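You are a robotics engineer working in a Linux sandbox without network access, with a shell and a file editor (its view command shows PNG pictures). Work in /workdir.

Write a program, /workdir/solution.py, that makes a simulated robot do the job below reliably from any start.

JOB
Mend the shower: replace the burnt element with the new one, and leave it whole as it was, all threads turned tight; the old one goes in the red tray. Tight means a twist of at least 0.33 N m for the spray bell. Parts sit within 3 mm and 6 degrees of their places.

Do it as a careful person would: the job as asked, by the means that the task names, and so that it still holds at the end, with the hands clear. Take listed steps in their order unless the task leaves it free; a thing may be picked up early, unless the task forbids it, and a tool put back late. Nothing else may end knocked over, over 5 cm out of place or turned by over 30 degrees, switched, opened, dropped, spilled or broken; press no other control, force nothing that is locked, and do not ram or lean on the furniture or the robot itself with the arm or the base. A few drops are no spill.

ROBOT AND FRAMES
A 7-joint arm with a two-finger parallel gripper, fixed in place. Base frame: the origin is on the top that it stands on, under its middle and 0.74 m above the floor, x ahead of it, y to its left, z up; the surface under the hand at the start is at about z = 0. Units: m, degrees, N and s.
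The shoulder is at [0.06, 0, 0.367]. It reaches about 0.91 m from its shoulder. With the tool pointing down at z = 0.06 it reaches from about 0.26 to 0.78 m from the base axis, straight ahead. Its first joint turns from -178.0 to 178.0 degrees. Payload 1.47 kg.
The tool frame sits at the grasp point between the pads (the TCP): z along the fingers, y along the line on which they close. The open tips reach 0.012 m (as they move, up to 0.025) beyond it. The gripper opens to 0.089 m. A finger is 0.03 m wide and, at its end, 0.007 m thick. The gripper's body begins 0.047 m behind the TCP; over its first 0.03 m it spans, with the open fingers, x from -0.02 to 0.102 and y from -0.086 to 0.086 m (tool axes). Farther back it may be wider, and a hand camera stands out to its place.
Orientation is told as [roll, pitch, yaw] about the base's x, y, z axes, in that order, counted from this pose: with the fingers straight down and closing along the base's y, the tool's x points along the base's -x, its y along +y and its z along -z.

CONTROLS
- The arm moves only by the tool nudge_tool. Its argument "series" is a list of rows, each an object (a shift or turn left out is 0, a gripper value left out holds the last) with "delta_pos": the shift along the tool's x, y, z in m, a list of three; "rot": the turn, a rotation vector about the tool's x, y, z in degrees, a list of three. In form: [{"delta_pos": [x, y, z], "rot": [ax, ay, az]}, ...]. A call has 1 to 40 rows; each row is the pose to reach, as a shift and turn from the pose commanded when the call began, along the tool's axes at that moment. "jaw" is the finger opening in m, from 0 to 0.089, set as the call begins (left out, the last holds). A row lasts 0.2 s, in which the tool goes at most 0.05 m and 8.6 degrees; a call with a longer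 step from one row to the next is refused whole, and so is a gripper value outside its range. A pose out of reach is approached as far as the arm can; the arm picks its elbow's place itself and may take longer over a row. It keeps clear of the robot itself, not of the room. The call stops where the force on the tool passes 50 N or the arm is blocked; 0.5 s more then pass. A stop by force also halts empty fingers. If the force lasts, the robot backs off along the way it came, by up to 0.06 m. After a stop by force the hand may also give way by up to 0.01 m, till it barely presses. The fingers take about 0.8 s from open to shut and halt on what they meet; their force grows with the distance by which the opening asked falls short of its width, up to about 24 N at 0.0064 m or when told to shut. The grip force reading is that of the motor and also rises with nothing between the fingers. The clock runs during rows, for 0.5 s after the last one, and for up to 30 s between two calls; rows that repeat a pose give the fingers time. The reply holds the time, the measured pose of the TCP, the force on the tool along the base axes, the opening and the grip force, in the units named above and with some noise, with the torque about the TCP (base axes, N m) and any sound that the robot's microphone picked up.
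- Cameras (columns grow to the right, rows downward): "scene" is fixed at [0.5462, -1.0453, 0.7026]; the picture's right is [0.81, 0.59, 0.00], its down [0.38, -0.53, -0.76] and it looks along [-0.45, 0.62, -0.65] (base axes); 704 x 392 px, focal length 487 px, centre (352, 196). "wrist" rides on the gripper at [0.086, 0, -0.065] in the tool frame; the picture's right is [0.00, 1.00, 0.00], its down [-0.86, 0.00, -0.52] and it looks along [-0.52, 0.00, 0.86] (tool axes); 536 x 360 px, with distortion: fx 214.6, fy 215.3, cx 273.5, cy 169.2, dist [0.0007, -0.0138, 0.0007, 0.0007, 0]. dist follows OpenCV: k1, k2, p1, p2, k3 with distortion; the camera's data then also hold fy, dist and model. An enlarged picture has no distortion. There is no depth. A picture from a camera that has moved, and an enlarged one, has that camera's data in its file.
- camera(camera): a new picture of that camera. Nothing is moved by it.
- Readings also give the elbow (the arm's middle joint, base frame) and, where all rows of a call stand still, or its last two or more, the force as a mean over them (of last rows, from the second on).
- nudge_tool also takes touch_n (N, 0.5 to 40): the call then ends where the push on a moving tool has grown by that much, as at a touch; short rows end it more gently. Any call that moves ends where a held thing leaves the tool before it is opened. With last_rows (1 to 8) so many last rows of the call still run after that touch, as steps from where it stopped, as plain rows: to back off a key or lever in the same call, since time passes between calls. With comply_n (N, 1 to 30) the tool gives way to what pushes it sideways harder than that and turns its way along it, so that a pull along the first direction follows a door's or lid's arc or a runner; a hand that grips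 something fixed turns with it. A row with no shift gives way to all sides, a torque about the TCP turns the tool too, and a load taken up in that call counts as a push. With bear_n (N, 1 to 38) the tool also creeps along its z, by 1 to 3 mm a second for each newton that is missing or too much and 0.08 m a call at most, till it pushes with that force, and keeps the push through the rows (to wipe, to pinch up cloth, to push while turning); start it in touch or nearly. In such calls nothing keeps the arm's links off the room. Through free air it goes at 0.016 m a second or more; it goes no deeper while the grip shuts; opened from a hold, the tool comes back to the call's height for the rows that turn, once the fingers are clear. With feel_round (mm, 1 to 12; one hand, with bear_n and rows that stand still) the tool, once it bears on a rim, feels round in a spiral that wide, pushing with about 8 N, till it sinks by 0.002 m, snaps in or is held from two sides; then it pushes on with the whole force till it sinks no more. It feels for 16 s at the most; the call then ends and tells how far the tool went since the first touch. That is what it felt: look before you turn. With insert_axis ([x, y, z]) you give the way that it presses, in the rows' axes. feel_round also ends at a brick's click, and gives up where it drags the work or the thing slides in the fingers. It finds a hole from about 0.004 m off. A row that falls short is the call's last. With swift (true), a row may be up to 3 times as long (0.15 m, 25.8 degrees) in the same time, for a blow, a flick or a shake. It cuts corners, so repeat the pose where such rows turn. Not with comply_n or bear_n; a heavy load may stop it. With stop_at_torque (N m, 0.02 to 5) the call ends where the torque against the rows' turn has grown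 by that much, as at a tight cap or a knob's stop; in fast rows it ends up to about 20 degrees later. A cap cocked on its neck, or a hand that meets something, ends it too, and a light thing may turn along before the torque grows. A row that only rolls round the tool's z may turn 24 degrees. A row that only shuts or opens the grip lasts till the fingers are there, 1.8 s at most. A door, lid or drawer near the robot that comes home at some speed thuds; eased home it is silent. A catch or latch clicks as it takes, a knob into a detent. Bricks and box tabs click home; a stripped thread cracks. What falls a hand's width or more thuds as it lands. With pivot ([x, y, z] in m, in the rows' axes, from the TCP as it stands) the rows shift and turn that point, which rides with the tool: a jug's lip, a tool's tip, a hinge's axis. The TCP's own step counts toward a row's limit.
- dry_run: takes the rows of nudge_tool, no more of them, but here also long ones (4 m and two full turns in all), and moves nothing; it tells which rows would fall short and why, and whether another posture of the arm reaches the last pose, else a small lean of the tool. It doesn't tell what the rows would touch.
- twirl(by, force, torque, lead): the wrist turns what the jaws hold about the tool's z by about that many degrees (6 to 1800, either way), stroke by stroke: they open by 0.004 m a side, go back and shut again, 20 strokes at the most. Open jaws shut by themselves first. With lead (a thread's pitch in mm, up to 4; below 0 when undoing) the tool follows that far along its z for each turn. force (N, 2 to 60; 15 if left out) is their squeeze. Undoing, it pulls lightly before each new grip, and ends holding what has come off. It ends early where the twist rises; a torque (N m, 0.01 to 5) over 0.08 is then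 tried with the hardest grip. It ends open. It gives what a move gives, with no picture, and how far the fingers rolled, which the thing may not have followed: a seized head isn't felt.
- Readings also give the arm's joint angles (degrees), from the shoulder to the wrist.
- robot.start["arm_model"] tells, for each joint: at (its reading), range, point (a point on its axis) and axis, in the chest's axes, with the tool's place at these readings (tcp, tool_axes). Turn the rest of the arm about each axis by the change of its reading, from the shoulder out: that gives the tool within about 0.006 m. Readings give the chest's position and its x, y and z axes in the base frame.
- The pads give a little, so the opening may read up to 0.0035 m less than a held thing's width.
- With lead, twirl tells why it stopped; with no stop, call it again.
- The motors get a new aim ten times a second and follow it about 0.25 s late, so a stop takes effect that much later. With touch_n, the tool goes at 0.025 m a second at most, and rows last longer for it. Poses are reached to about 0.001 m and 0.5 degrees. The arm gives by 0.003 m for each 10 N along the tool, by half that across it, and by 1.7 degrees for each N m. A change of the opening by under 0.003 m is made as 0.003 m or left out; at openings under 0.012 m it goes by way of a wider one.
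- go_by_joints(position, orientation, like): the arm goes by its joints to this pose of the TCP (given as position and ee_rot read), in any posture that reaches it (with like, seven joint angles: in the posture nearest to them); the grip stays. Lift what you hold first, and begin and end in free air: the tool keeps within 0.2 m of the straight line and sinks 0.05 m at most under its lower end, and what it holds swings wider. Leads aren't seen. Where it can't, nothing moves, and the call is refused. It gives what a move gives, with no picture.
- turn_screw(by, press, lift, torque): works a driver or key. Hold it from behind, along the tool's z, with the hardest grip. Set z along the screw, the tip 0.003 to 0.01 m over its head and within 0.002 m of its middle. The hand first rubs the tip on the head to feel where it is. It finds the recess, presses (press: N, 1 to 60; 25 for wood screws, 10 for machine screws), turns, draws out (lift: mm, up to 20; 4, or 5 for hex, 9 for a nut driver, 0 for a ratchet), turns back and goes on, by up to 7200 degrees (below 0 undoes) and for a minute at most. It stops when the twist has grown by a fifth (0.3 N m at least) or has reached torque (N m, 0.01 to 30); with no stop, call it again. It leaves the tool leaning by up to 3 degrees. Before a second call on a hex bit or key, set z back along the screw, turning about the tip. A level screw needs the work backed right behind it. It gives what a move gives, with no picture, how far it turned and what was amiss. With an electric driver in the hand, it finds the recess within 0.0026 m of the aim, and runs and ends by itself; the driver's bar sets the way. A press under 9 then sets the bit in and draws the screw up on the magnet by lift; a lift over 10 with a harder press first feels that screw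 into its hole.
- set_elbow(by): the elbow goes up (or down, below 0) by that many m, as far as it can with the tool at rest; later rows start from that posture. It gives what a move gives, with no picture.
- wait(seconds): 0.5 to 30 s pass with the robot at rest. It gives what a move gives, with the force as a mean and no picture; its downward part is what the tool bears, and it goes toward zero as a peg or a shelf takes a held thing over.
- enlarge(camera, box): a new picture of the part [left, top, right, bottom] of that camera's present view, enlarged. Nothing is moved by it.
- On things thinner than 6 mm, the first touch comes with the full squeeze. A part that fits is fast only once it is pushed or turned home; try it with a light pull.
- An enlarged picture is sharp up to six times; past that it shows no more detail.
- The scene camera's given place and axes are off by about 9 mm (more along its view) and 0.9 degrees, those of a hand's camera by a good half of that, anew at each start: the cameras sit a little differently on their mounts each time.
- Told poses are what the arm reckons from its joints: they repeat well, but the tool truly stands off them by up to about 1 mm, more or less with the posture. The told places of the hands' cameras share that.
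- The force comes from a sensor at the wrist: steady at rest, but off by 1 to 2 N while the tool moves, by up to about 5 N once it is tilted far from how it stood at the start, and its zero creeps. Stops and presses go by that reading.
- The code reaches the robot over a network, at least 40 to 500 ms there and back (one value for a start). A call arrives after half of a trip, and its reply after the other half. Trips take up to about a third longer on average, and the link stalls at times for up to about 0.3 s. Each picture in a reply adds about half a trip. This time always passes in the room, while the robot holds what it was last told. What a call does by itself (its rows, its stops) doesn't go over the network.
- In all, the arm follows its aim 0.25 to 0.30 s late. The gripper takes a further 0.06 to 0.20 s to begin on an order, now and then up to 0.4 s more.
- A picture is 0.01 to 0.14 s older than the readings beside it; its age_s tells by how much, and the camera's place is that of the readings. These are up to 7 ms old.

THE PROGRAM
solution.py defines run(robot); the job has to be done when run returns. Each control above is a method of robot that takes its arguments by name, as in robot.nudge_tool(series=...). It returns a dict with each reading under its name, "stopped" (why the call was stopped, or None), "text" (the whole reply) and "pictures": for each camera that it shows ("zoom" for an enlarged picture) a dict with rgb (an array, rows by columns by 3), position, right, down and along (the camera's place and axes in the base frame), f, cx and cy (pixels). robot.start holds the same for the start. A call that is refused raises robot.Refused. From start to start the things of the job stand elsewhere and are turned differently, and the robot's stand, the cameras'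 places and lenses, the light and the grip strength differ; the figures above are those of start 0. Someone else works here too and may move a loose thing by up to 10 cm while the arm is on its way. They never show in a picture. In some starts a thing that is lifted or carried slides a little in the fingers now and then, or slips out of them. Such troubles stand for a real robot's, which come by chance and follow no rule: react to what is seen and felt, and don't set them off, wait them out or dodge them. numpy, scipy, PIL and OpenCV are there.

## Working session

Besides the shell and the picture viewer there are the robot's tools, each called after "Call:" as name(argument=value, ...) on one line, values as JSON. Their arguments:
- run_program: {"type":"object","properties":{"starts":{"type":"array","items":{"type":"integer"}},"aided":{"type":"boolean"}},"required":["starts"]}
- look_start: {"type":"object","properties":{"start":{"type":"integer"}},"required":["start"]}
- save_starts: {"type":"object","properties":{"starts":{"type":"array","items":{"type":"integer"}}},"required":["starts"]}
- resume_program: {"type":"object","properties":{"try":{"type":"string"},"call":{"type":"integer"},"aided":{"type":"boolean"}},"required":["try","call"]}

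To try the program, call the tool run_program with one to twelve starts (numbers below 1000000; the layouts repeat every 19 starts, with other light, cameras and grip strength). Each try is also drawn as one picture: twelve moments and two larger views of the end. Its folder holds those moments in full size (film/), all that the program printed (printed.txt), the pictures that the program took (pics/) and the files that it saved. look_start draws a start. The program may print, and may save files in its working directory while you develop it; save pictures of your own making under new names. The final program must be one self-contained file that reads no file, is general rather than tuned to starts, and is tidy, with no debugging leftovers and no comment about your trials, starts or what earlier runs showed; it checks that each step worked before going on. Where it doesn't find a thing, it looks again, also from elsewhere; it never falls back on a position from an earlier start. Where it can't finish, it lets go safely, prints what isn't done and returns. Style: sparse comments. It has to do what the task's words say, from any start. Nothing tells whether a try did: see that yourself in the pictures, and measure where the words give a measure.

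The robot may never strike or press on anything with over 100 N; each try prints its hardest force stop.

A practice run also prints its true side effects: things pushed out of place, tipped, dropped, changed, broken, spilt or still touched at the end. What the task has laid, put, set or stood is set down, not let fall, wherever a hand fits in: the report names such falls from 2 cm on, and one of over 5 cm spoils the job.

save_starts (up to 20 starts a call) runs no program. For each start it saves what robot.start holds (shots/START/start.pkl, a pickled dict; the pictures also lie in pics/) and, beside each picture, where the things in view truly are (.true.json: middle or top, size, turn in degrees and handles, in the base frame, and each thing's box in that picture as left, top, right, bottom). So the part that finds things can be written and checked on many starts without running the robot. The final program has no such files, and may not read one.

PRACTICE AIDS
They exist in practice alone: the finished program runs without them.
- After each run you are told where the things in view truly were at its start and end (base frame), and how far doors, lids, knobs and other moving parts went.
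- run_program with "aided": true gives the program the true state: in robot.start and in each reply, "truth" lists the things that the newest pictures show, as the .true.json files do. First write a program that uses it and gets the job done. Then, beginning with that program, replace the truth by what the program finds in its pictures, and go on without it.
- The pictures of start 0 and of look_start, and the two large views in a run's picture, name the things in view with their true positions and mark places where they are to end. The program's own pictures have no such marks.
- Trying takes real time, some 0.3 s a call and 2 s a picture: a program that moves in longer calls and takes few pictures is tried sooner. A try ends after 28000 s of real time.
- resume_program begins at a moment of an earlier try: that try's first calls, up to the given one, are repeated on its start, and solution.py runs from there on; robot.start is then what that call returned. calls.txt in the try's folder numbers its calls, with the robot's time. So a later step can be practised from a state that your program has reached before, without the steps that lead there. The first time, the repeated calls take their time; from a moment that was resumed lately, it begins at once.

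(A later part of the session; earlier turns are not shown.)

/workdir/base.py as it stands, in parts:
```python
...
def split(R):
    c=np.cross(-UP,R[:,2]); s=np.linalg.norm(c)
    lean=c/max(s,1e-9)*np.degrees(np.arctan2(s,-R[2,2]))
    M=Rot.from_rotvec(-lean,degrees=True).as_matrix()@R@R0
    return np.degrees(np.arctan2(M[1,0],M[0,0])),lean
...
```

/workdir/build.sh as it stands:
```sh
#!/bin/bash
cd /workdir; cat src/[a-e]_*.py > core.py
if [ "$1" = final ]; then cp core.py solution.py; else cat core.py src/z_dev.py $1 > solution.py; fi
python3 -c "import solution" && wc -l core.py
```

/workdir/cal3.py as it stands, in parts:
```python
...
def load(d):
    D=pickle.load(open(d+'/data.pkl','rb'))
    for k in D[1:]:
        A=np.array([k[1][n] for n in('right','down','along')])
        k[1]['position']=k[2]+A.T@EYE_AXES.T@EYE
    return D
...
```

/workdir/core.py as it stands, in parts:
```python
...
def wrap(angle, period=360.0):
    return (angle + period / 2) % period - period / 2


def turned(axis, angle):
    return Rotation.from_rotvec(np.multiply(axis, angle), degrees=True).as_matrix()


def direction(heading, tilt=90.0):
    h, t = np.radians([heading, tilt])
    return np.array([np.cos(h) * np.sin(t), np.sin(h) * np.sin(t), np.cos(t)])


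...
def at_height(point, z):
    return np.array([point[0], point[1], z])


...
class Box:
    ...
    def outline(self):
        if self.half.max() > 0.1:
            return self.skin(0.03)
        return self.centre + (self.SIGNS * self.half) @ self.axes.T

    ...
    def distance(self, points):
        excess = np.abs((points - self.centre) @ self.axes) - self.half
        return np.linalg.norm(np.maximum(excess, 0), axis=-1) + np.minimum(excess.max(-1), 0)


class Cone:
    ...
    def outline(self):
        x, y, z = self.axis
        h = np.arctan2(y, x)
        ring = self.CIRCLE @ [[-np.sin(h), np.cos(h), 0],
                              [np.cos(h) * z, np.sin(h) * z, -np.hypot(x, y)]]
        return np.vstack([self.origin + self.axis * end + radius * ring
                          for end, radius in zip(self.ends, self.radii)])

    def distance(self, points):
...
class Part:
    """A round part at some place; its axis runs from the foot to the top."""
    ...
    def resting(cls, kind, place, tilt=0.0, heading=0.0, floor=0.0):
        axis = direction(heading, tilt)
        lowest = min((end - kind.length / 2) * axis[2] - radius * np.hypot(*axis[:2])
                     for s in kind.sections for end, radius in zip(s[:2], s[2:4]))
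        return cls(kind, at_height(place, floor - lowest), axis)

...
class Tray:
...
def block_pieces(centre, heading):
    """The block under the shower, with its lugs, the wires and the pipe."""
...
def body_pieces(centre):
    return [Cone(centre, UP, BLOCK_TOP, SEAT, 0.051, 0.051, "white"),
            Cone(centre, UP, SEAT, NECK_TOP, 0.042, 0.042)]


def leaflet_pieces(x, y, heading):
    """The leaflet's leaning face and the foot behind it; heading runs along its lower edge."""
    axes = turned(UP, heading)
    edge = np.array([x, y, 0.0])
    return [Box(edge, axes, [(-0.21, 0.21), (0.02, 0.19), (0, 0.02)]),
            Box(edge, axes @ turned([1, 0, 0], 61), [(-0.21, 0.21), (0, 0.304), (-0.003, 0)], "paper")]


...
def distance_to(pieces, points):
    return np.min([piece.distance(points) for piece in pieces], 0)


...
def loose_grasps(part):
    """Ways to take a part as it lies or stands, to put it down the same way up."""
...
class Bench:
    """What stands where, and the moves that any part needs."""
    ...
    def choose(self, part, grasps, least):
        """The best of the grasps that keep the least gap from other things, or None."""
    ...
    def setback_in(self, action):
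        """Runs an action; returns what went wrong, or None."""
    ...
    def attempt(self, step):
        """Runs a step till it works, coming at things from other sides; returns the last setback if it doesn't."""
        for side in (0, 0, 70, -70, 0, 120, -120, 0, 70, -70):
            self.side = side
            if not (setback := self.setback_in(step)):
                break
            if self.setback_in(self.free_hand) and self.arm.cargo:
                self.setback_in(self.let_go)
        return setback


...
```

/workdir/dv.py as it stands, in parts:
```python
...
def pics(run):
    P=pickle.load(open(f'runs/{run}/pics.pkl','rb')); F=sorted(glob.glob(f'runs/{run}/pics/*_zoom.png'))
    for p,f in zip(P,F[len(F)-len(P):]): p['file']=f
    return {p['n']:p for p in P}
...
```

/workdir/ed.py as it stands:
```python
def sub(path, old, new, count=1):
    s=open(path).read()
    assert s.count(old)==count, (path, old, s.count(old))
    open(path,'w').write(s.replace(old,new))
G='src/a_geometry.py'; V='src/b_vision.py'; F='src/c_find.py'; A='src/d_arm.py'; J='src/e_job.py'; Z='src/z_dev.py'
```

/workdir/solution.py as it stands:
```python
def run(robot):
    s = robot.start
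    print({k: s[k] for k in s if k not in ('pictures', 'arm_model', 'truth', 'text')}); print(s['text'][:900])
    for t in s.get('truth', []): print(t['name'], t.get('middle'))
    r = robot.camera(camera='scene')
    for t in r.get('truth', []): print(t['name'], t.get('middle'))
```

View /workdir/runs/029_start1011/film.png

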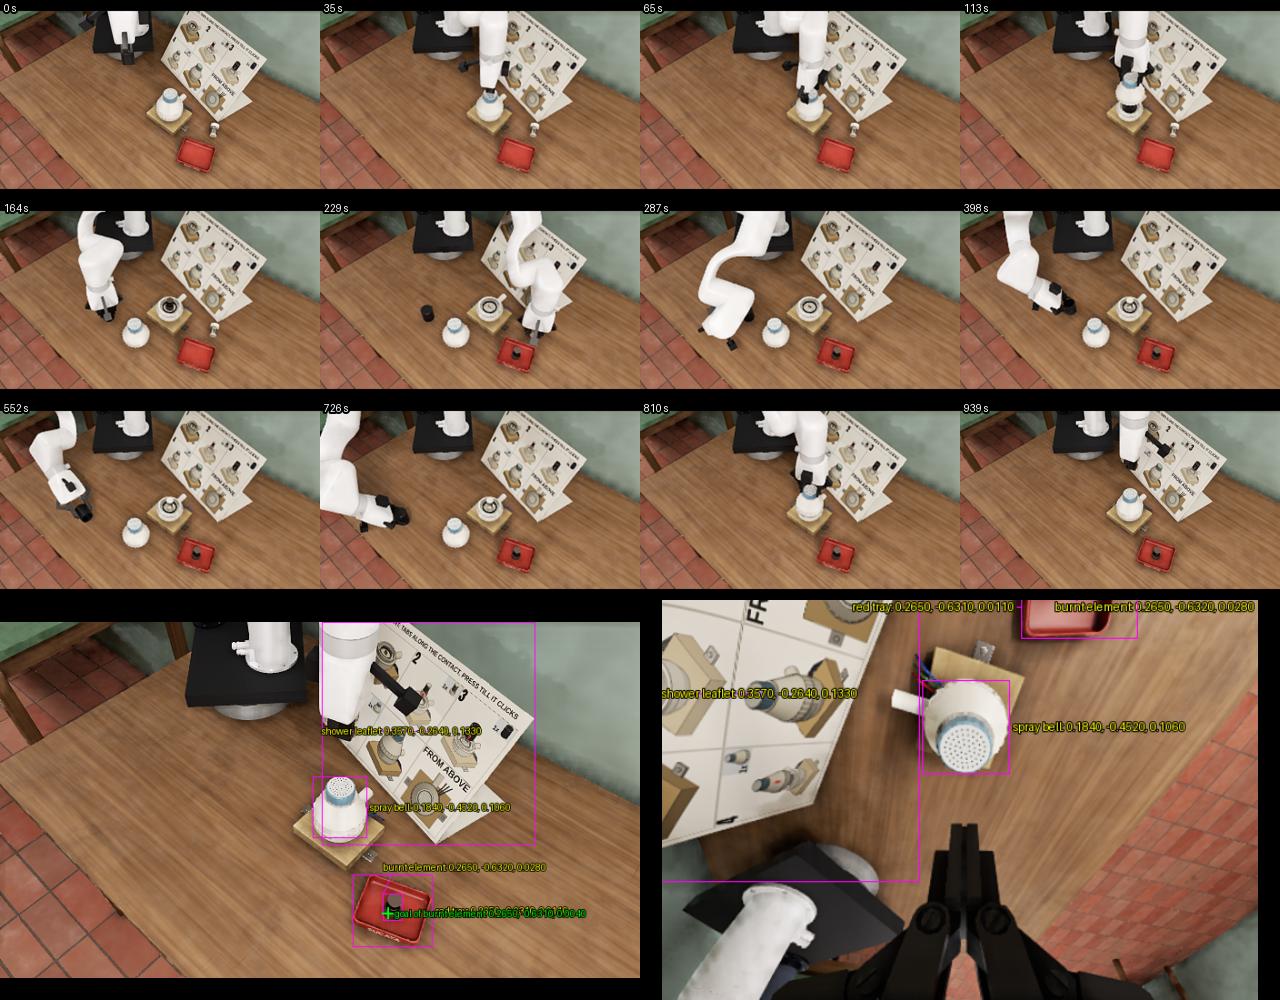

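```bash
cd /workdir && cp old/final_029.py solution.py && cat > t_pics.py <<'E'
import glob,cv2,numpy as np,json,sys
run=sys.argv[1]; a,b=int(sys.argv[2]),int(sys.argv[3])
fs=sorted(glob.glob(f'/workdir/runs/{run}/pics/*_zoom.png'))
calls=[l.split() for l in open(f'/workdir/runs/{run}/calls.txt') if 'enlarge' in l]
ims=[]
for f,c in zip(fs,calls):
    if a<=int(c[0])<=b:
        im=cv2.resize(cv2.imread(f),(266,178))
        cv2.putText(im,f'c{c[0]} {c[1]}s',(4,16),0,0.5,(0,255,255),1); ims.append(im)
print(len(ims))
ims=ims[:42]
while len(ims)%6: ims.append(ims[0]*0)
cv2.imwrite('/workdir/v/a.png',np.vstack([np.hstack(ims[i:i+6]) for i in range(0,len(ims),6)]))
E
python3 t_pics.py 029_start1011 55 450
```

```text
72
```

View /workdir/v/a.png

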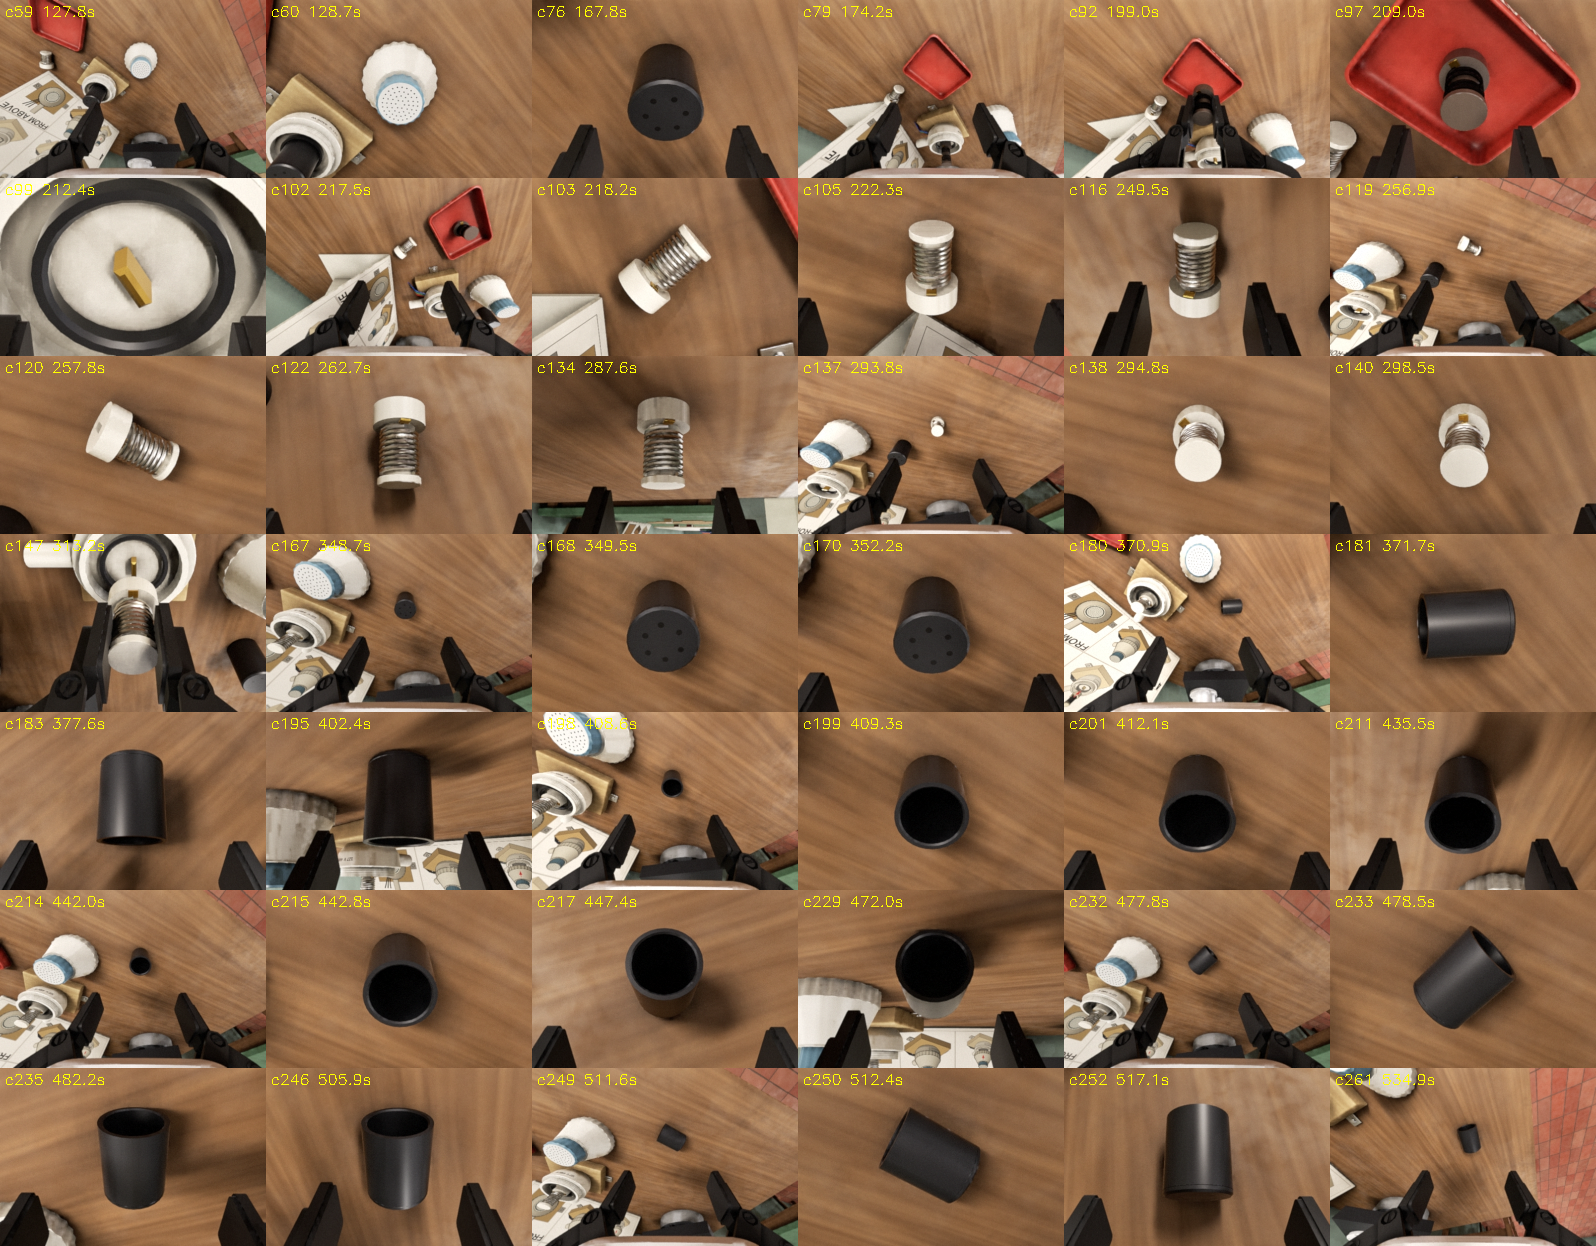

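```bash
cd /workdir && python3 t_pics.py 029_start1011 252 450
```

```text
32
```

View /workdir/v/a.png

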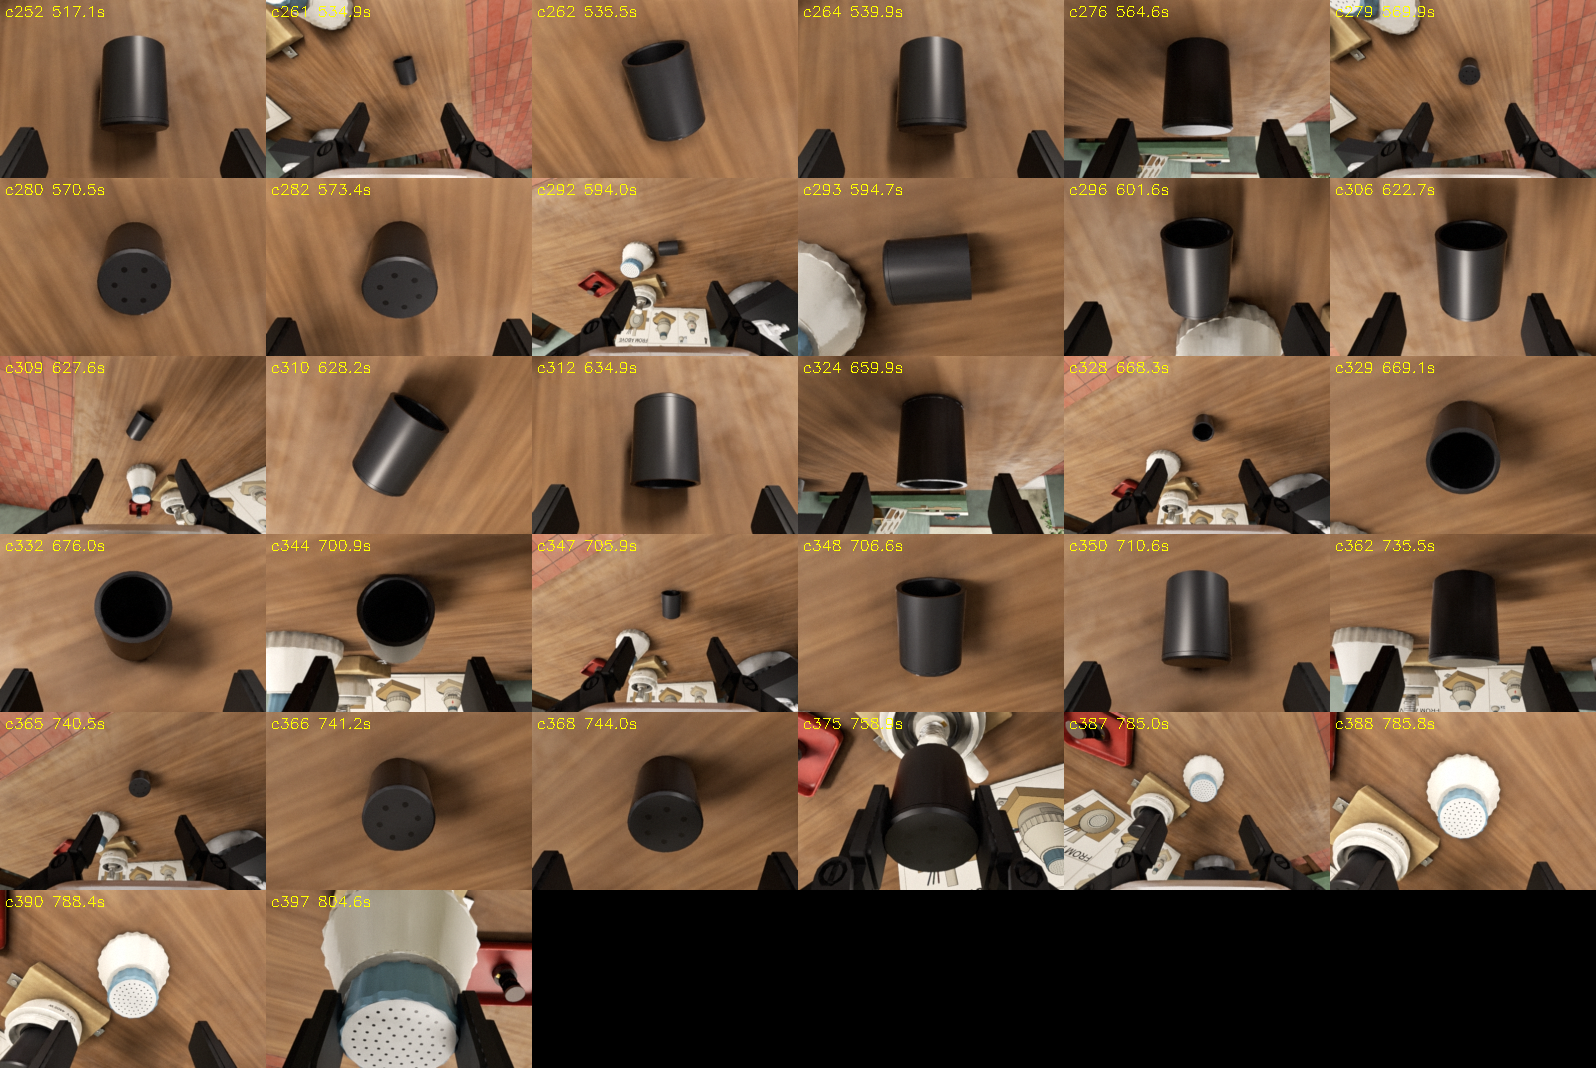

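```bash
cd /workdir && python3 - <<'E'
from ed import *
sub(J, '''                break
            if self.setback_in(self.free_hand) and self.arm.cargo:''', '''                break
            print(f"Setback: {setback}.")
            if self.setback_in(self.free_hand) and self.arm.cargo:''')
E
./build.sh final && grep -n -A12 "def attempt" solution.py
```

```text
1543 core.py
1198:    def attempt(self, step):
1199-        """Runs a step till it works, coming at things from other sides; returns the last setback if it doesn't."""
1200-        for side in (0, 0, 70, -70, 0, 120, -120, 0, 70, -70):
1201-            self.side = side
1202-            if not (setback := self.setback_in(step)):
1203-                break
1204-            print(f"Setback: {setback}.")
1205-            if self.setback_in(self.free_hand) and self.arm.cargo:
1206-                self.setback_in(self.let_go)
1207-        return setback
1208-
1209-
1210-# ---------------------------------------------------------------- the job
```

Call:
run_program(starts=[2000,2001,2002,2003,2004,2005,2006,2007,2008,2009,2010,2011])

```text
start 2000: the program ran to its end; ended at 486 s after 249 calls; force stops 0; side effects: none; picture: runs/031_start2000/film.png
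truly, at the start (base frame, m): new element middle [0.365, -0.444, 0.015], turned 33.0 degrees; spray bell middle [0.219, -0.417, 0.105], turned -45.0 degrees; scrap tray top [0.25, -0.668, 0.004], turned 6.0 degrees; shower leaflet middle [0.417, -0.216, 0.133], turned -49.0 degrees
truly, at the end (base frame, m): spray bell middle [0.219, -0.417, 0.106], turned -137.0 degrees; burnt element middle [0.25, -0.668, 0.028], turned -37.0 degrees; scrap tray top [0.25, -0.668, 0.004], turned 6.0 degrees; shower leaflet middle [0.417, -0.216, 0.133], turned -49.0 degrees; red tray middle [0.25, -0.668, 0.011], turned 6.0 degrees
The shower is mended.

start 2001: the program ran to its end; ended at 583 s after 250 calls; force stops 0; side effects: none; picture: runs/031_start2001/film.png
truly, at the start (base frame, m): new element middle [0.402, -0.449, 0.015], turned -74.0 degrees; spray bell middle [0.29, -0.417, 0.105], turned -45.0 degrees; scrap tray top [0.458, -0.57, 0.004], turned 157.0 degrees; shower leaflet middle [0.544, -0.327, 0.133], turned -35.0 degrees
truly, at the end (base frame, m): spray bell middle [0.29, -0.417, 0.106], turned -137.0 degrees; burnt element middle [0.458, -0.571, 0.028], turned -45.0 degrees; scrap tray top [0.458, -0.57, 0.004], turned 157.0 degrees; shower leaflet middle [0.544, -0.327, 0.133], turned -35.0 degrees; red tray middle [0.458, -0.57, 0.011], turned 157.0 degrees
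The shower is mended.

start 2002: the program ran to its end; ended at 304 s after 159 calls; force stops 0; side effects: none; picture: runs/031_start2002/film.png
truly, at the start (base frame, m): new element middle [0.419, -0.535, 0.015], turned 103.0 degrees; spray bell middle [0.29, -0.488, 0.105], turned -45.0 degrees; scrap tray top [0.594, -0.615, 0.004], turned -52.0 degrees
truly, at the end (base frame, m): heating chamber cover middle [0.119, -0.421, 0.028], turned -45.0 degrees; new element middle [0.405, -0.456, 0.015], turned 88.0 degrees; spray bell middle [0.1, -0.56, 0.043], turned 55.0 degrees; burnt element middle [0.603, -0.626, 0.028], turned -50.0 degrees; scrap tray top [0.594, -0.615, 0.004], turned -52.0 degrees; shower leaflet middle [0.452, -0.289, 0.133], turned -61.0 degrees; red tray middle [0.594, -0.615, 0.011], turned -52.0 degrees
Setback: the new element slipped out of the fingers.
Setback: the new element slipped out of the fingers.
Setback: the hand can't get at the new element.
Setback: the hand can't get at the new element.
Setback: the hand can't get at the new element.
Setback: the hand can't get at the new element.
Setback: the hand can't get at the new element.
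Setback: the hand can't get at the new element.
Setback: the hand can't get at the new element.
Setback: the hand can't get at the new element.
Stopped: the hand can't get at the new element. Not done: press the new element in, put the cover back, screw the spray bell on tight.

start 2003: the program ran to its end; ended at 564 s after 259 calls; force stops 0; side effects: none; picture: runs/031_start2003/film.png
truly, at the start (base frame, m): new element middle [0.731, -0.331, 0.015], turned -2.0 degrees; spray bell middle [0.45, -0.24, 0.105], turned 0.0 degrees; scrap tray top [0.723, -0.224, 0.004], turned -18.0 degrees; shower leaflet middle [0.542, 0.033, 0.133], turned 16.0 degrees
truly, at the end (base frame, m): spray bell middle [0.45, -0.24, 0.106], turned -112.0 degrees; burnt element middle [0.723, -0.225, 0.028], turned 0.0 degrees; scrap tray top [0.723, -0.224, 0.004], turned -18.0 degrees; shower leaflet middle [0.542, 0.033, 0.133], turned 16.0 degrees; red tray middle [0.723, -0.224, 0.011], turned -18.0 degrees
Setback: the new element is no longer where it was seen.
The shower is mended.

start 2004: the program ran to its end; ended at 551 s after 254 calls; force stops 0; side effects: none; picture: runs/031_start2004/film.png
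truly, at the start (base frame, m): new element middle [0.222, -0.548, 0.015], turned -123.0 degrees; spray bell middle [0.29, -0.417, 0.105], turned -45.0 degrees; scrap tray top [0.381, -0.621, 0.004], turned -85.0 degrees; shower leaflet middle [0.474, -0.23, 0.133], turned -42.0 degrees
truly, at the end (base frame, m): spray bell middle [0.29, -0.417, 0.106], turned -129.0 degrees; burnt element middle [0.381, -0.621, 0.028], turned -45.0 degrees; scrap tray top [0.381, -0.621, 0.004], turned -85.0 degrees; shower leaflet middle [0.474, -0.23, 0.133], turned -42.0 degrees; red tray middle [0.381, -0.621, 0.011], turned -85.0 degrees
The shower is mended.

start 2005: the program ran to its end; ended at 546 s after 263 calls; force stops 0; side effects: none; picture: runs/031_start2005/film.png
truly, at the start (base frame, m): new element middle [0.526, 0.347, 0.015], turned 17.0 degrees; spray bell middle [0.573, 0.276, 0.105], turned -135.0 degrees; scrap tray top [0.401, 0.106, 0.004], turned 164.0 degrees
truly, at the end (base frame, m): spray bell middle [0.573, 0.276, 0.106], turned 33.0 degrees; burnt element middle [0.403, 0.105, 0.028], turned -135.0 degrees; scrap tray top [0.401, 0.106, 0.004], turned 164.0 degrees; shower leaflet middle [0.704, 0.048, 0.133], turned -143.0 degrees; red tray middle [0.401, 0.106, 0.011], turned 164.0 degrees
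The shower is mended.

start 2006: the program ran to its end; ended at 464 s after 250 calls; force stops 0; side effects: none; picture: runs/031_start2006/film.png
truly, at the start (base frame, m): new element middle [0.284, -0.458, 0.015], turned -135.0 degrees; spray bell middle [0.219, -0.346, 0.105], turned -45.0 degrees; scrap tray top [0.442, -0.494, 0.004], turned -36.0 degrees
truly, at the end (base frame, m): spray bell middle [0.219, -0.346, 0.106], turned -130.0 degrees; burnt element middle [0.443, -0.495, 0.028], turned -50.0 degrees; scrap tray top [0.442, -0.494, 0.004], turned -36.0 degrees; shower leaflet middle [0.423, -0.195, 0.133], turned -39.0 degrees; red tray middle [0.442, -0.494, 0.011], turned -36.0 degrees
The shower is mended.

start 2007: the program ran to its end; ended at 510 s after 259 calls; force stops 0; side effects: none; picture: runs/031_start2007/film.png
truly, at the start (base frame, m): new element middle [0.083, -0.481, 0.015], turned -85.0 degrees; spray bell middle [0.148, -0.417, 0.105], turned -45.0 degrees; scrap tray top [0.304, -0.66, 0.004], turned -71.0 degrees; shower leaflet middle [0.33, -0.315, 0.133], turned -46.0 degrees
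truly, at the end (base frame, m): spray bell middle [0.148, -0.417, 0.106], turned -129.0 degrees; burnt element middle [0.305, -0.659, 0.028], turned -45.0 degrees; scrap tray top [0.304, -0.66, 0.004], turned -71.0 degrees; shower leaflet middle [0.33, -0.315, 0.133], turned -46.0 degrees; red tray middle [0.304, -0.66, 0.011], turned -71.0 degrees
Setback: the fingers didn't close on the new element.
The shower is mended.

start 2008: the program ran to its end; ended at 503 s after 246 calls; force stops 0; side effects: none; picture: runs/031_start2008/film.png
truly, at the start (base frame, m): new element middle [0.302, -0.571, 0.015], turned 149.0 degrees; spray bell middle [0.184, -0.382, 0.105], turned -45.0 degrees; scrap tray top [0.403, -0.628, 0.004], turned -36.0 degrees
truly, at the end (base frame, m): spray bell middle [0.184, -0.382, 0.106], turned 156.0 degrees; burnt element middle [0.406, -0.63, 0.028], turned -40.0 degrees; scrap tray top [0.403, -0.628, 0.004], turned -36.0 degrees; shower leaflet middle [0.439, -0.289, 0.133], turned -44.0 degrees; red tray middle [0.403, -0.628, 0.011], turned -36.0 degrees
The shower is mended.

start 2009: the program ran to its end; ended at 559 s after 248 calls; force stops 0; side effects: none; picture: runs/031_start2009/film.png
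truly, at the start (base frame, m): new element middle [0.277, -0.517, 0.015], turned 26.0 degrees; spray bell middle [0.255, -0.382, 0.105], turned -45.0 degrees; scrap tray top [0.414, -0.547, 0.004], turned -54.0 degrees; red tray middle [0.414, -0.547, 0.011], turned -54.0 degrees
truly, at the end (base frame, m): spray bell middle [0.255, -0.382, 0.106], turned -132.0 degrees; burnt element middle [0.413, -0.547, 0.028], turned -45.0 degrees; scrap tray top [0.414, -0.547, 0.004], turned -54.0 degrees; red tray middle [0.414, -0.547, 0.011], turned -54.0 degrees; shower leaflet middle [0.552, -0.261, 0.133], turned -29.0 degrees
The shower is mended.

start 2010: the program ran to its end; ended at 533 s after 267 calls; force stops 0; side effects: none; picture: runs/031_start2010/film.png
truly, at the start (base frame, m): new element middle [0.307, -0.47, 0.015], turned -58.0 degrees; spray bell middle [0.219, -0.417, 0.105], turned -45.0 degrees; scrap tray top [0.372, -0.574, 0.004], turned 43.0 degrees
truly, at the end (base frame, m): spray bell middle [0.219, -0.417, 0.106], turned 161.0 degrees; burnt element middle [0.373, -0.573, 0.028], turned -46.0 degrees; scrap tray top [0.374, -0.575, 0.004], turned 41.0 degrees; shower leaflet middle [0.47, -0.315, 0.133], turned -33.0 degrees; red tray middle [0.374, -0.575, 0.011], turned 41.0 degrees
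Setback: the spray bell slipped out of the fingers.
Setback: the new element is no longer where it was seen.
The shower is mended.

start 2011: the program ran to its end; ended at 510 s after 249 calls; force stops 0; side effects: none; picture: runs/031_start2011/film.png
truly, at the start (base frame, m): new element middle [0.657, -0.197, 0.015], turned 107.0 degrees; spray bell middle [0.5, -0.24, 0.105], turned 0.0 degrees; scrap tray top [0.821, -0.168, 0.004], turned -24.0 degrees; shower leaflet middle [0.571, 0.021, 0.133], turned -2.0 degrees
truly, at the end (base frame, m): spray bell middle [0.5, -0.24, 0.106], turned -92.0 degrees; burnt element middle [0.832, -0.168, 0.028], turned 3.0 degrees; scrap tray top [0.821, -0.168, 0.004], turned -24.0 degrees; shower leaflet middle [0.571, 0.021, 0.133], turned -2.0 degrees; red tray middle [0.821, -0.168, 0.011], turned -24.0 degrees
The shower is mended.
```

View /workdir/runs/031_start2002/film.png

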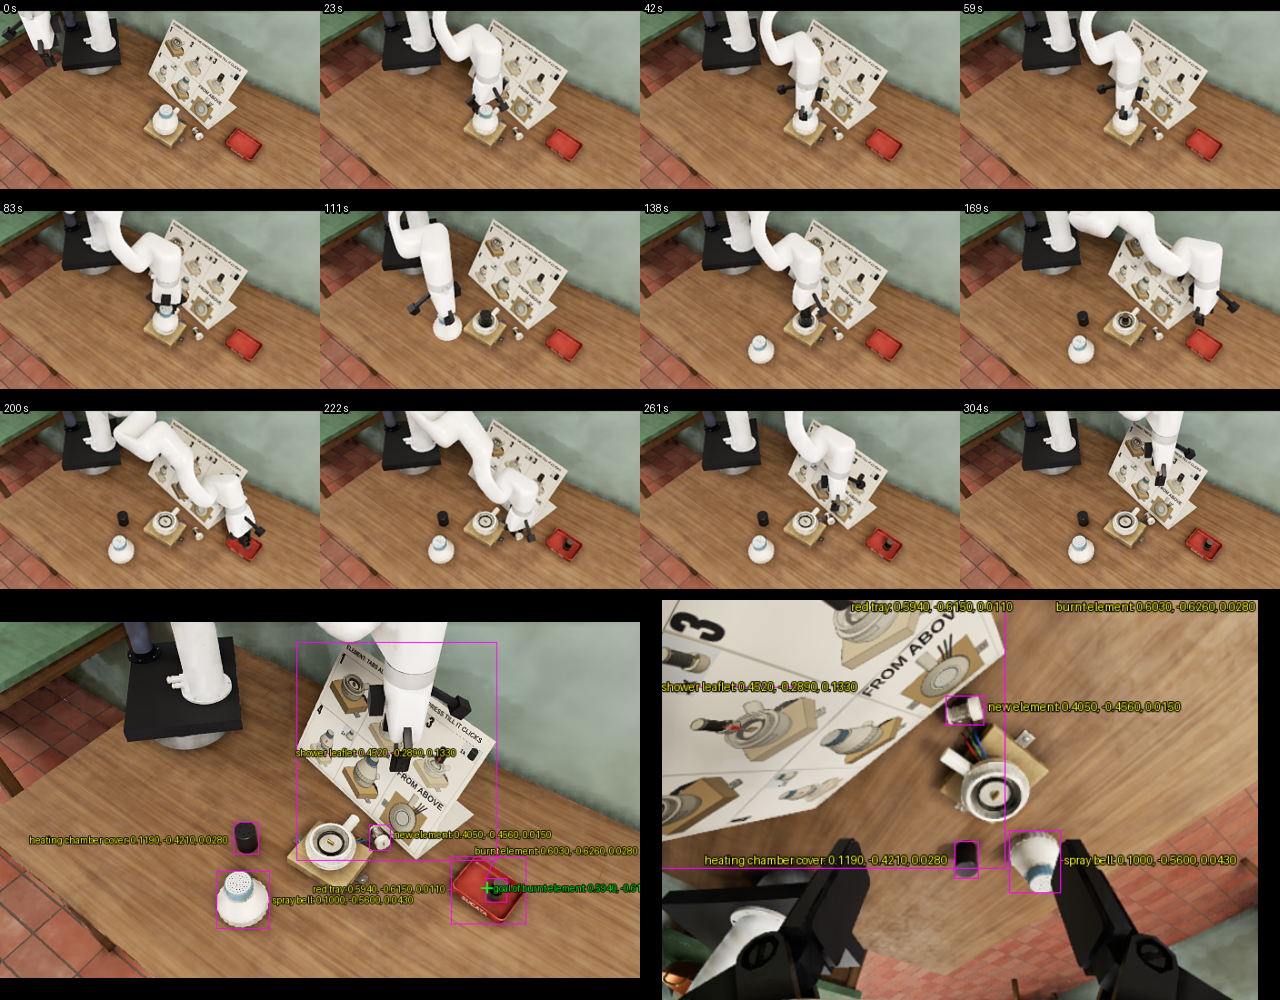

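```bash
cd /workdir && python3 t_pics.py 031_start2002 90 135; sed -n 96,135p runs/031_start2002/calls.txt | tr '\n' ';'
```

```text
13
96 203.4 s nudge_tool;97 203.6 s enlarge;98 207.0 s nudge_tool;99 207.3 s enlarge;100 209.8 s nudge_tool;101 211.3 s nudge_tool;102 211.5 s enlarge;103 212.1 s enlarge;104 214.9 s nudge_tool;105 215.1 s enlarge;106 217.0 s nudge_tool;107 218.2 s nudge_tool;108 221.1 s nudge_tool;109 222.4 s nudge_tool;110 223.9 s nudge_tool;111 225.2 s nudge_tool;112 227.3 s nudge_tool;113 229.1 s nudge_tool;114 229.2 s enlarge;115 229.8 s enlarge;116 232.6 s nudge_tool;117 233.0 s enlarge;118 234.6 s nudge_tool;119 235.7 s nudge_tool;120 238.7 s nudge_tool;121 240.0 s nudge_tool;122 241.5 s nudge_tool;123 246.3 s nudge_tool;124 247.6 s nudge_tool;125 250.9 s nudge_tool;126 252.2 s set_elbow;127 253.9 s nudge_tool;128 254.3 s enlarge;129 254.8 s enlarge;130 258.5 s nudge_tool;131 260.6 s nudge_tool;132 260.8 s enlarge;133 261.6 s enlarge;134 265.0 s nudge_tool;135 266.7 s nudge_tool;
```

View /workdir/v/a.png

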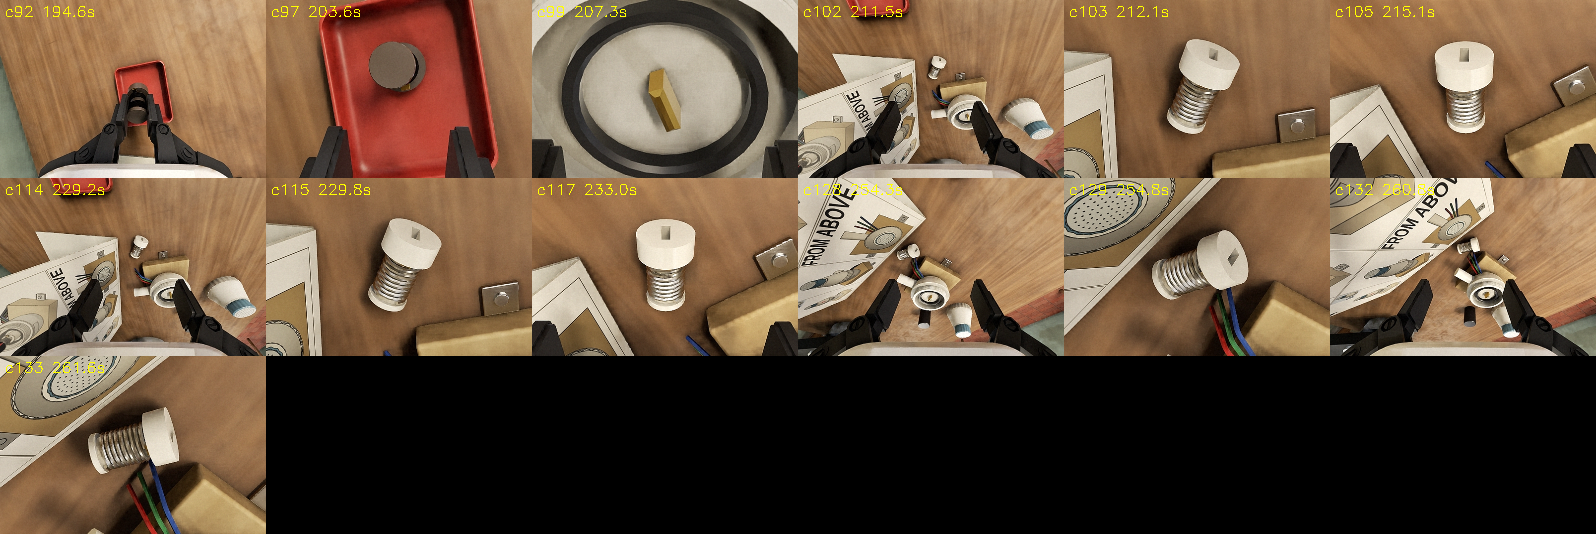

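```bash
cd /workdir && cat t_moved.py; cat hook_drop.py; ls shots | head -30 | tr '\n' ' '; python3 - <<'E'
import json
print(json.dumps(json.load(open('/workdir/shots/7/pics/000_scene.true.json')))[:1500])
E
nproc
```

```text
from core import *
import pickle,glob,sys
for f in sorted(glob.glob(f'runs/{sys.argv[1]}*/pics.pkl')):
    P=pickle.load(open(f,'rb')); last={}
    for p in P:
        for n in ('shower leaflet','red tray'):
            t=p['truth'].get(n)
            if t:
                m=np.array(t['centre'])
                if n in last and np.linalg.norm(m-last[n][1])>0.0012: print(f[5:-9],n,'between',last[n][0],p['n'],np.round((m-last[n][1])*1000))
                last[n]=(p['n'],m)

_POS = {0:[0.0235,-0.4135],1:[0.3734,-0.3779],2:[0.0737,-0.353],3:[0.4164,-0.2833],4:[0.3765,-0.2686],5:[0.1825,-0.3644],6:[0.2224,-0.3196],7:[0.0351,-0.4403],8:[0.4531,-0.1191],9:[0.428,-0.1759],10:[0.2344,0.4462],11:[0.0135,-0.4619],12:[0.2975,-0.2969],13:[0.0668,-0.4137],14:[0.0415,-0.4085],15:[0.2946,-0.3376],16:[0.2803,-0.3807],17:[-0.0804,-0.3679],18:[0.0616,-0.5064]}
# layout: (method, when, kind, pitch, shift in tool axes)
_FAULT = {0:('carry_over','after',NEW,35,(0,0,0)), 1:('carry_over','after',NEW,0,(0,0.010,0.01)),
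          2:('carry_over','after',NEW,0,(0.012,0,0.01)), 3:('take_off','after',BURNT,0,(0,0,0.005)),
          4:('carry_over','after',COVER,0,(0.016,0,0.01)), 5:('set_down','at',BELL,-75,(0,0,-0.035)),
          6:('carry_over','after',NEW,0,(0,0,0.01)), 7:('carry_over','after',BELL,0,(0,0.03,0.0)),
          13:('set_down','at',COVER,-65,(0,0,0)), 9:('set_down','at',BURNT,0,(-0.05,0,-0.01)),
          11:('take_off','after',BURNT,0,(0,0.035,0.0)), 16:('take_off','after',COVER,0,(0,0.03,0))}
_DONE = []
def _drop(s, pitch, shift):
    arm = s.arm; part = arm.held(); pose = arm.aim
    arm.move((pose[0] + pose[1] @ np.array(shift, float), pose[1] @ turned([0, 1, 0], pitch)))
    _say('HOOK drops', part.kind.name, pitch, shift)
    arm.jaw(0.085); arm.shift(np.zeros(3), rest=3)
    arm.move((pose[0] + 0.05 * UP, pose[1])); arm.jaw(0)
    raise Slipped(part)
def _hook(name):
    f = getattr(Repair, name)
    def g(s, *a, **k):
        p = s.arm.robot.start['position']
        n = min(_POS, key=lambda i: apart(_POS[i], p))
        m, when, kind, pitch, shift = _FAULT.get(n, (None,) * 5)
        def due(): return m == name and not _DONE and s.arm.cargo and s.arm.cargo.kind is kind
        if due() and when == 'at':
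            _DONE.append(1); s.travel((a[0][0] + 0.02 * UP, a[0][1])); _drop(s, pitch, shift)
        r = f(s, *a, **k)
        if due() and when == 'after':
            _DONE.append(1); _drop(s, pitch, shift)
        return r
    setattr(Repair, name, g)
for _n in ('carry_over', 'take_off', 'set_down'): _hook(_n)
0 1 10 11 12 13 14 15 16 17 18 2 3 4 5 6 7 8 9 {"time_s": 0.0, "things": [{"name": "new element", "centre": [0.419, -0.535, 0.015], "size": [0.032, 0.032, 0.048], "yaw": 103.0, "tilt": 95, "foot_top_z": [-0.003, 0.033], "box": [371, 251, 389, 271]}, {"name": "spray bell", "centre": [0.29, -0.488, 0.105], "size": [0.101, 0.101, 0.086], "yaw": -45.0, "tilt": 0, "foot_top_z": [0.062, 0.148], "box": [304, 202, 346, 250]}, {"name": "scrap tray", "top": [0.594, -0.615, 0.004], "size": [0.114, 0.094], "yaw": -52.0}]}
2
```

```bash
cd /workdir && python3 - <<'E'
import glob,cv2,numpy as np,json
from core import *
run='031_start2002'
fs=sorted(glob.glob(f'/workdir/runs/{run}/pics/*_zoom.png'))
calls=[l.split() for l in open(f'/workdir/runs/{run}/calls.txt') if 'enlarge' in l]
ims=[]
for f,c in zip(fs,calls):
    if int(c[0]) in (128,129,133,138,139):
        im=cv2.imread(f); print(c,im.shape)
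        ims.append(cv2.resize(im,(760,510)))
ims=ims[:4]
while len(ims)%2: ims.append(ims[0]*0)
cv2.imwrite('/workdir/v/a.png',np.vstack([np.hstack(ims[i:i+2]) for i in range(0,len(ims),2)]))
E
```

```text
['128', '254.3', 's', 'enlarge'] (357, 536, 3)
['129', '254.8', 's', 'enlarge'] (357, 536, 3)
['133', '261.6', 's', 'enlarge'] (357, 536, 3)
```

View /workdir/v/a.png

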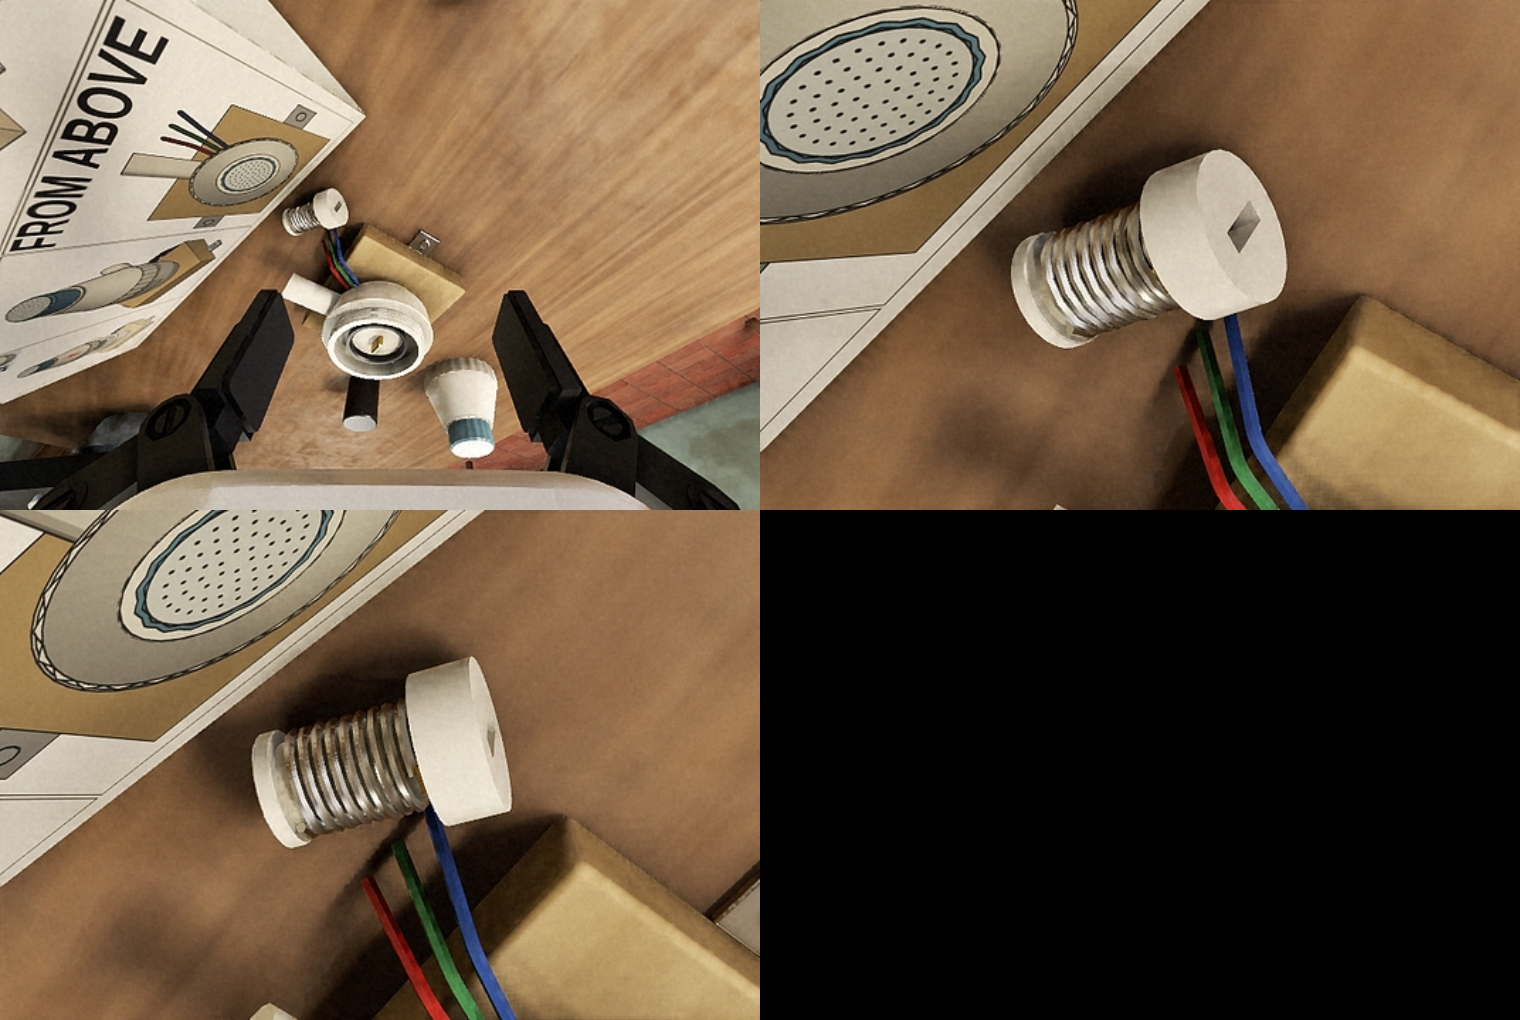

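```bash
cd /workdir && cat > t_reach.py <<'E'
import importlib,sys,pickle,glob,time,types,json
import numpy as np
C=importlib.import_module(sys.argv[1] if len(sys.argv)>1 and __name__=='__main__' else 'core')
globals().update({k:v for k,v in vars(C).items() if not k.startswith('__')})
def layouts():
    L={}
    for f in sorted(glob.glob('runs/02[78]*/pics.pkl')):
        n=int(f.split('start')[1].split('/')[0])%19
        T=pickle.load(open(f,'rb'))[-1]['truth']
        s={t['name']:t for t in json.load(open(f'shots/{n}/pics/000_scene.true.json'))['things']}
        L[n]=dict(shower=at_height(s['spray bell']['centre'],0),yaw=s['spray bell']['yaw'],leaf=T['shower leaflet'],tray=s['scrap tray'],new=s['new element'])
    return L
def bench(l):
    b=Bench.__new__(Bench); b.arm=types.SimpleNamespace(spin=0); b.side=0; b.parts={}
    b.shower=l['shower']; e=np.array(l['leaf']['centre'])-0.0737*direction(l['leaf']['yaw']+90)
    b.fixed=body_pieces(b.shower)+block_pieces(b.shower,l['yaw'])+leaflet_pieces(e[0],e[1],l['leaf']['yaw'])
    b.tray=Tray(*l['tray']['top'][:2],l['tray']['yaw'])
    return b
def solid(l,b):
    ax=turned(UP,l['yaw']); c=l['shower']
    return body_pieces(c)+[Box(c,ax,[(-0.07,0.07),(-0.06,0.06),(0,BLOCK_TOP)]),Box(c,ax,[(-0.093,0.093),(-0.012,0.012),(0,0.003)]),Cone(c+0.045*UP,ax[:,1],0.04,0.094,0.011,0.011)]+b.fixed[-2:]+b.tray.pieces+STAND
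def pts(part): return np.vstack([Cone(part.foot,part.axis,h,h,r,r).outline()[:36] for s in part.kind.sections for h,r in zip(np.linspace(s[0],s[1],4),np.linspace(s[2],s[3],4))])
def samples(kind,N,seed=0,mode='near',tilt=None):
    rng=np.random.default_rng(seed); L=layouts(); out=[]
    while len(out)<N:
        n=int(rng.choice(list(L))); l=L[n]; b=bench(l)
        c=l['shower'] if mode=='near' else at_height(l['new']['centre'],0)
        p=c+(0.2 if mode=='near' else 0.1)*np.sqrt(rng.uniform())*direction(rng.uniform(0,360))
        t=kind.lying_tilt if tilt is None else tilt; h=rng.uniform(0,360)
        part=Part.resting(kind,p,t,h)
        if distance_to(solid(l,b),pts(part)).min()>0.0005: out.append((n,p,t,h))
    return L,out
def solve(b,part):
    return b.choose(part,loose_grasps(part),0.002)
if __name__=='__main__':
    for kind,mode,N,tilt in ((NEW,'near',150,None),(NEW,'start',150,None),(COVER,'near',80,None),(BELL,'near',80,None)):
        L,S=samples(kind,N,0,mode,tilt); bad=[]; t0=time.time()
        for n,p,t,h in S:
            b=bench(L[n]); part=Part.resting(kind,p,t,h)
            if not solve(b,part):
                loc=(p-b.shower)@turned(UP,L[n]['yaw'])
                bad.append(f"L{n}({loc[0]*1e3:.0f},{loc[1]*1e3:.0f},h{wrap(h-L[n]['yaw']):.0f},leaf{b.fixed[-1].distance(part.centre)*1e3:.0f})")
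        print(kind.name,mode,len(bad),'/',N,'%.0fs'%(time.time()-t0),' '.join(bad),flush=True)
E
timeout 550 python3 t_reach.py core
```

```text
new element near 5 / 150 18s L12(52,90,h51,leaf40) L10(6,84,h-30,leaf105) L18(4,87,h-133,leaf104) L17(29,89,h-117,leaf77) L2(-156,-8,h-111,leaf260)
new element start 2 / 150 11s L8(358,-138,h-142,leaf395) L8(332,-121,h-89,leaf372)
cover near 1 / 80 6s L12(-40,105,h2,leaf31)
spray bell near 19 / 80 9s L14(137,54,h-21,leaf166) L2(-143,-111,h129,leaf363) L16(-8,150,h87,leaf54) L11(35,116,h-80,leaf72) L8(-80,119,h-2,leaf43) L17(123,28,h-113,leaf148) L1(47,115,h-54,leaf114) L15(122,-73,h78,leaf248) L7(-183,-8,h162,leaf226) L1(29,148,h-174,leaf82) L14(50,148,h134,leaf60) L8(-119,94,h-3,leaf69) L13(-123,-91,h137,leaf264) L10(142,66,h-14,leaf110) L11(-123,-76,h148,leaf238) L6(128,-26,h74,leaf198) L11(-86,-100,h115,leaf265) L10(-182,-53,h-171,leaf268) L18(-75,115,h173,leaf79)
```

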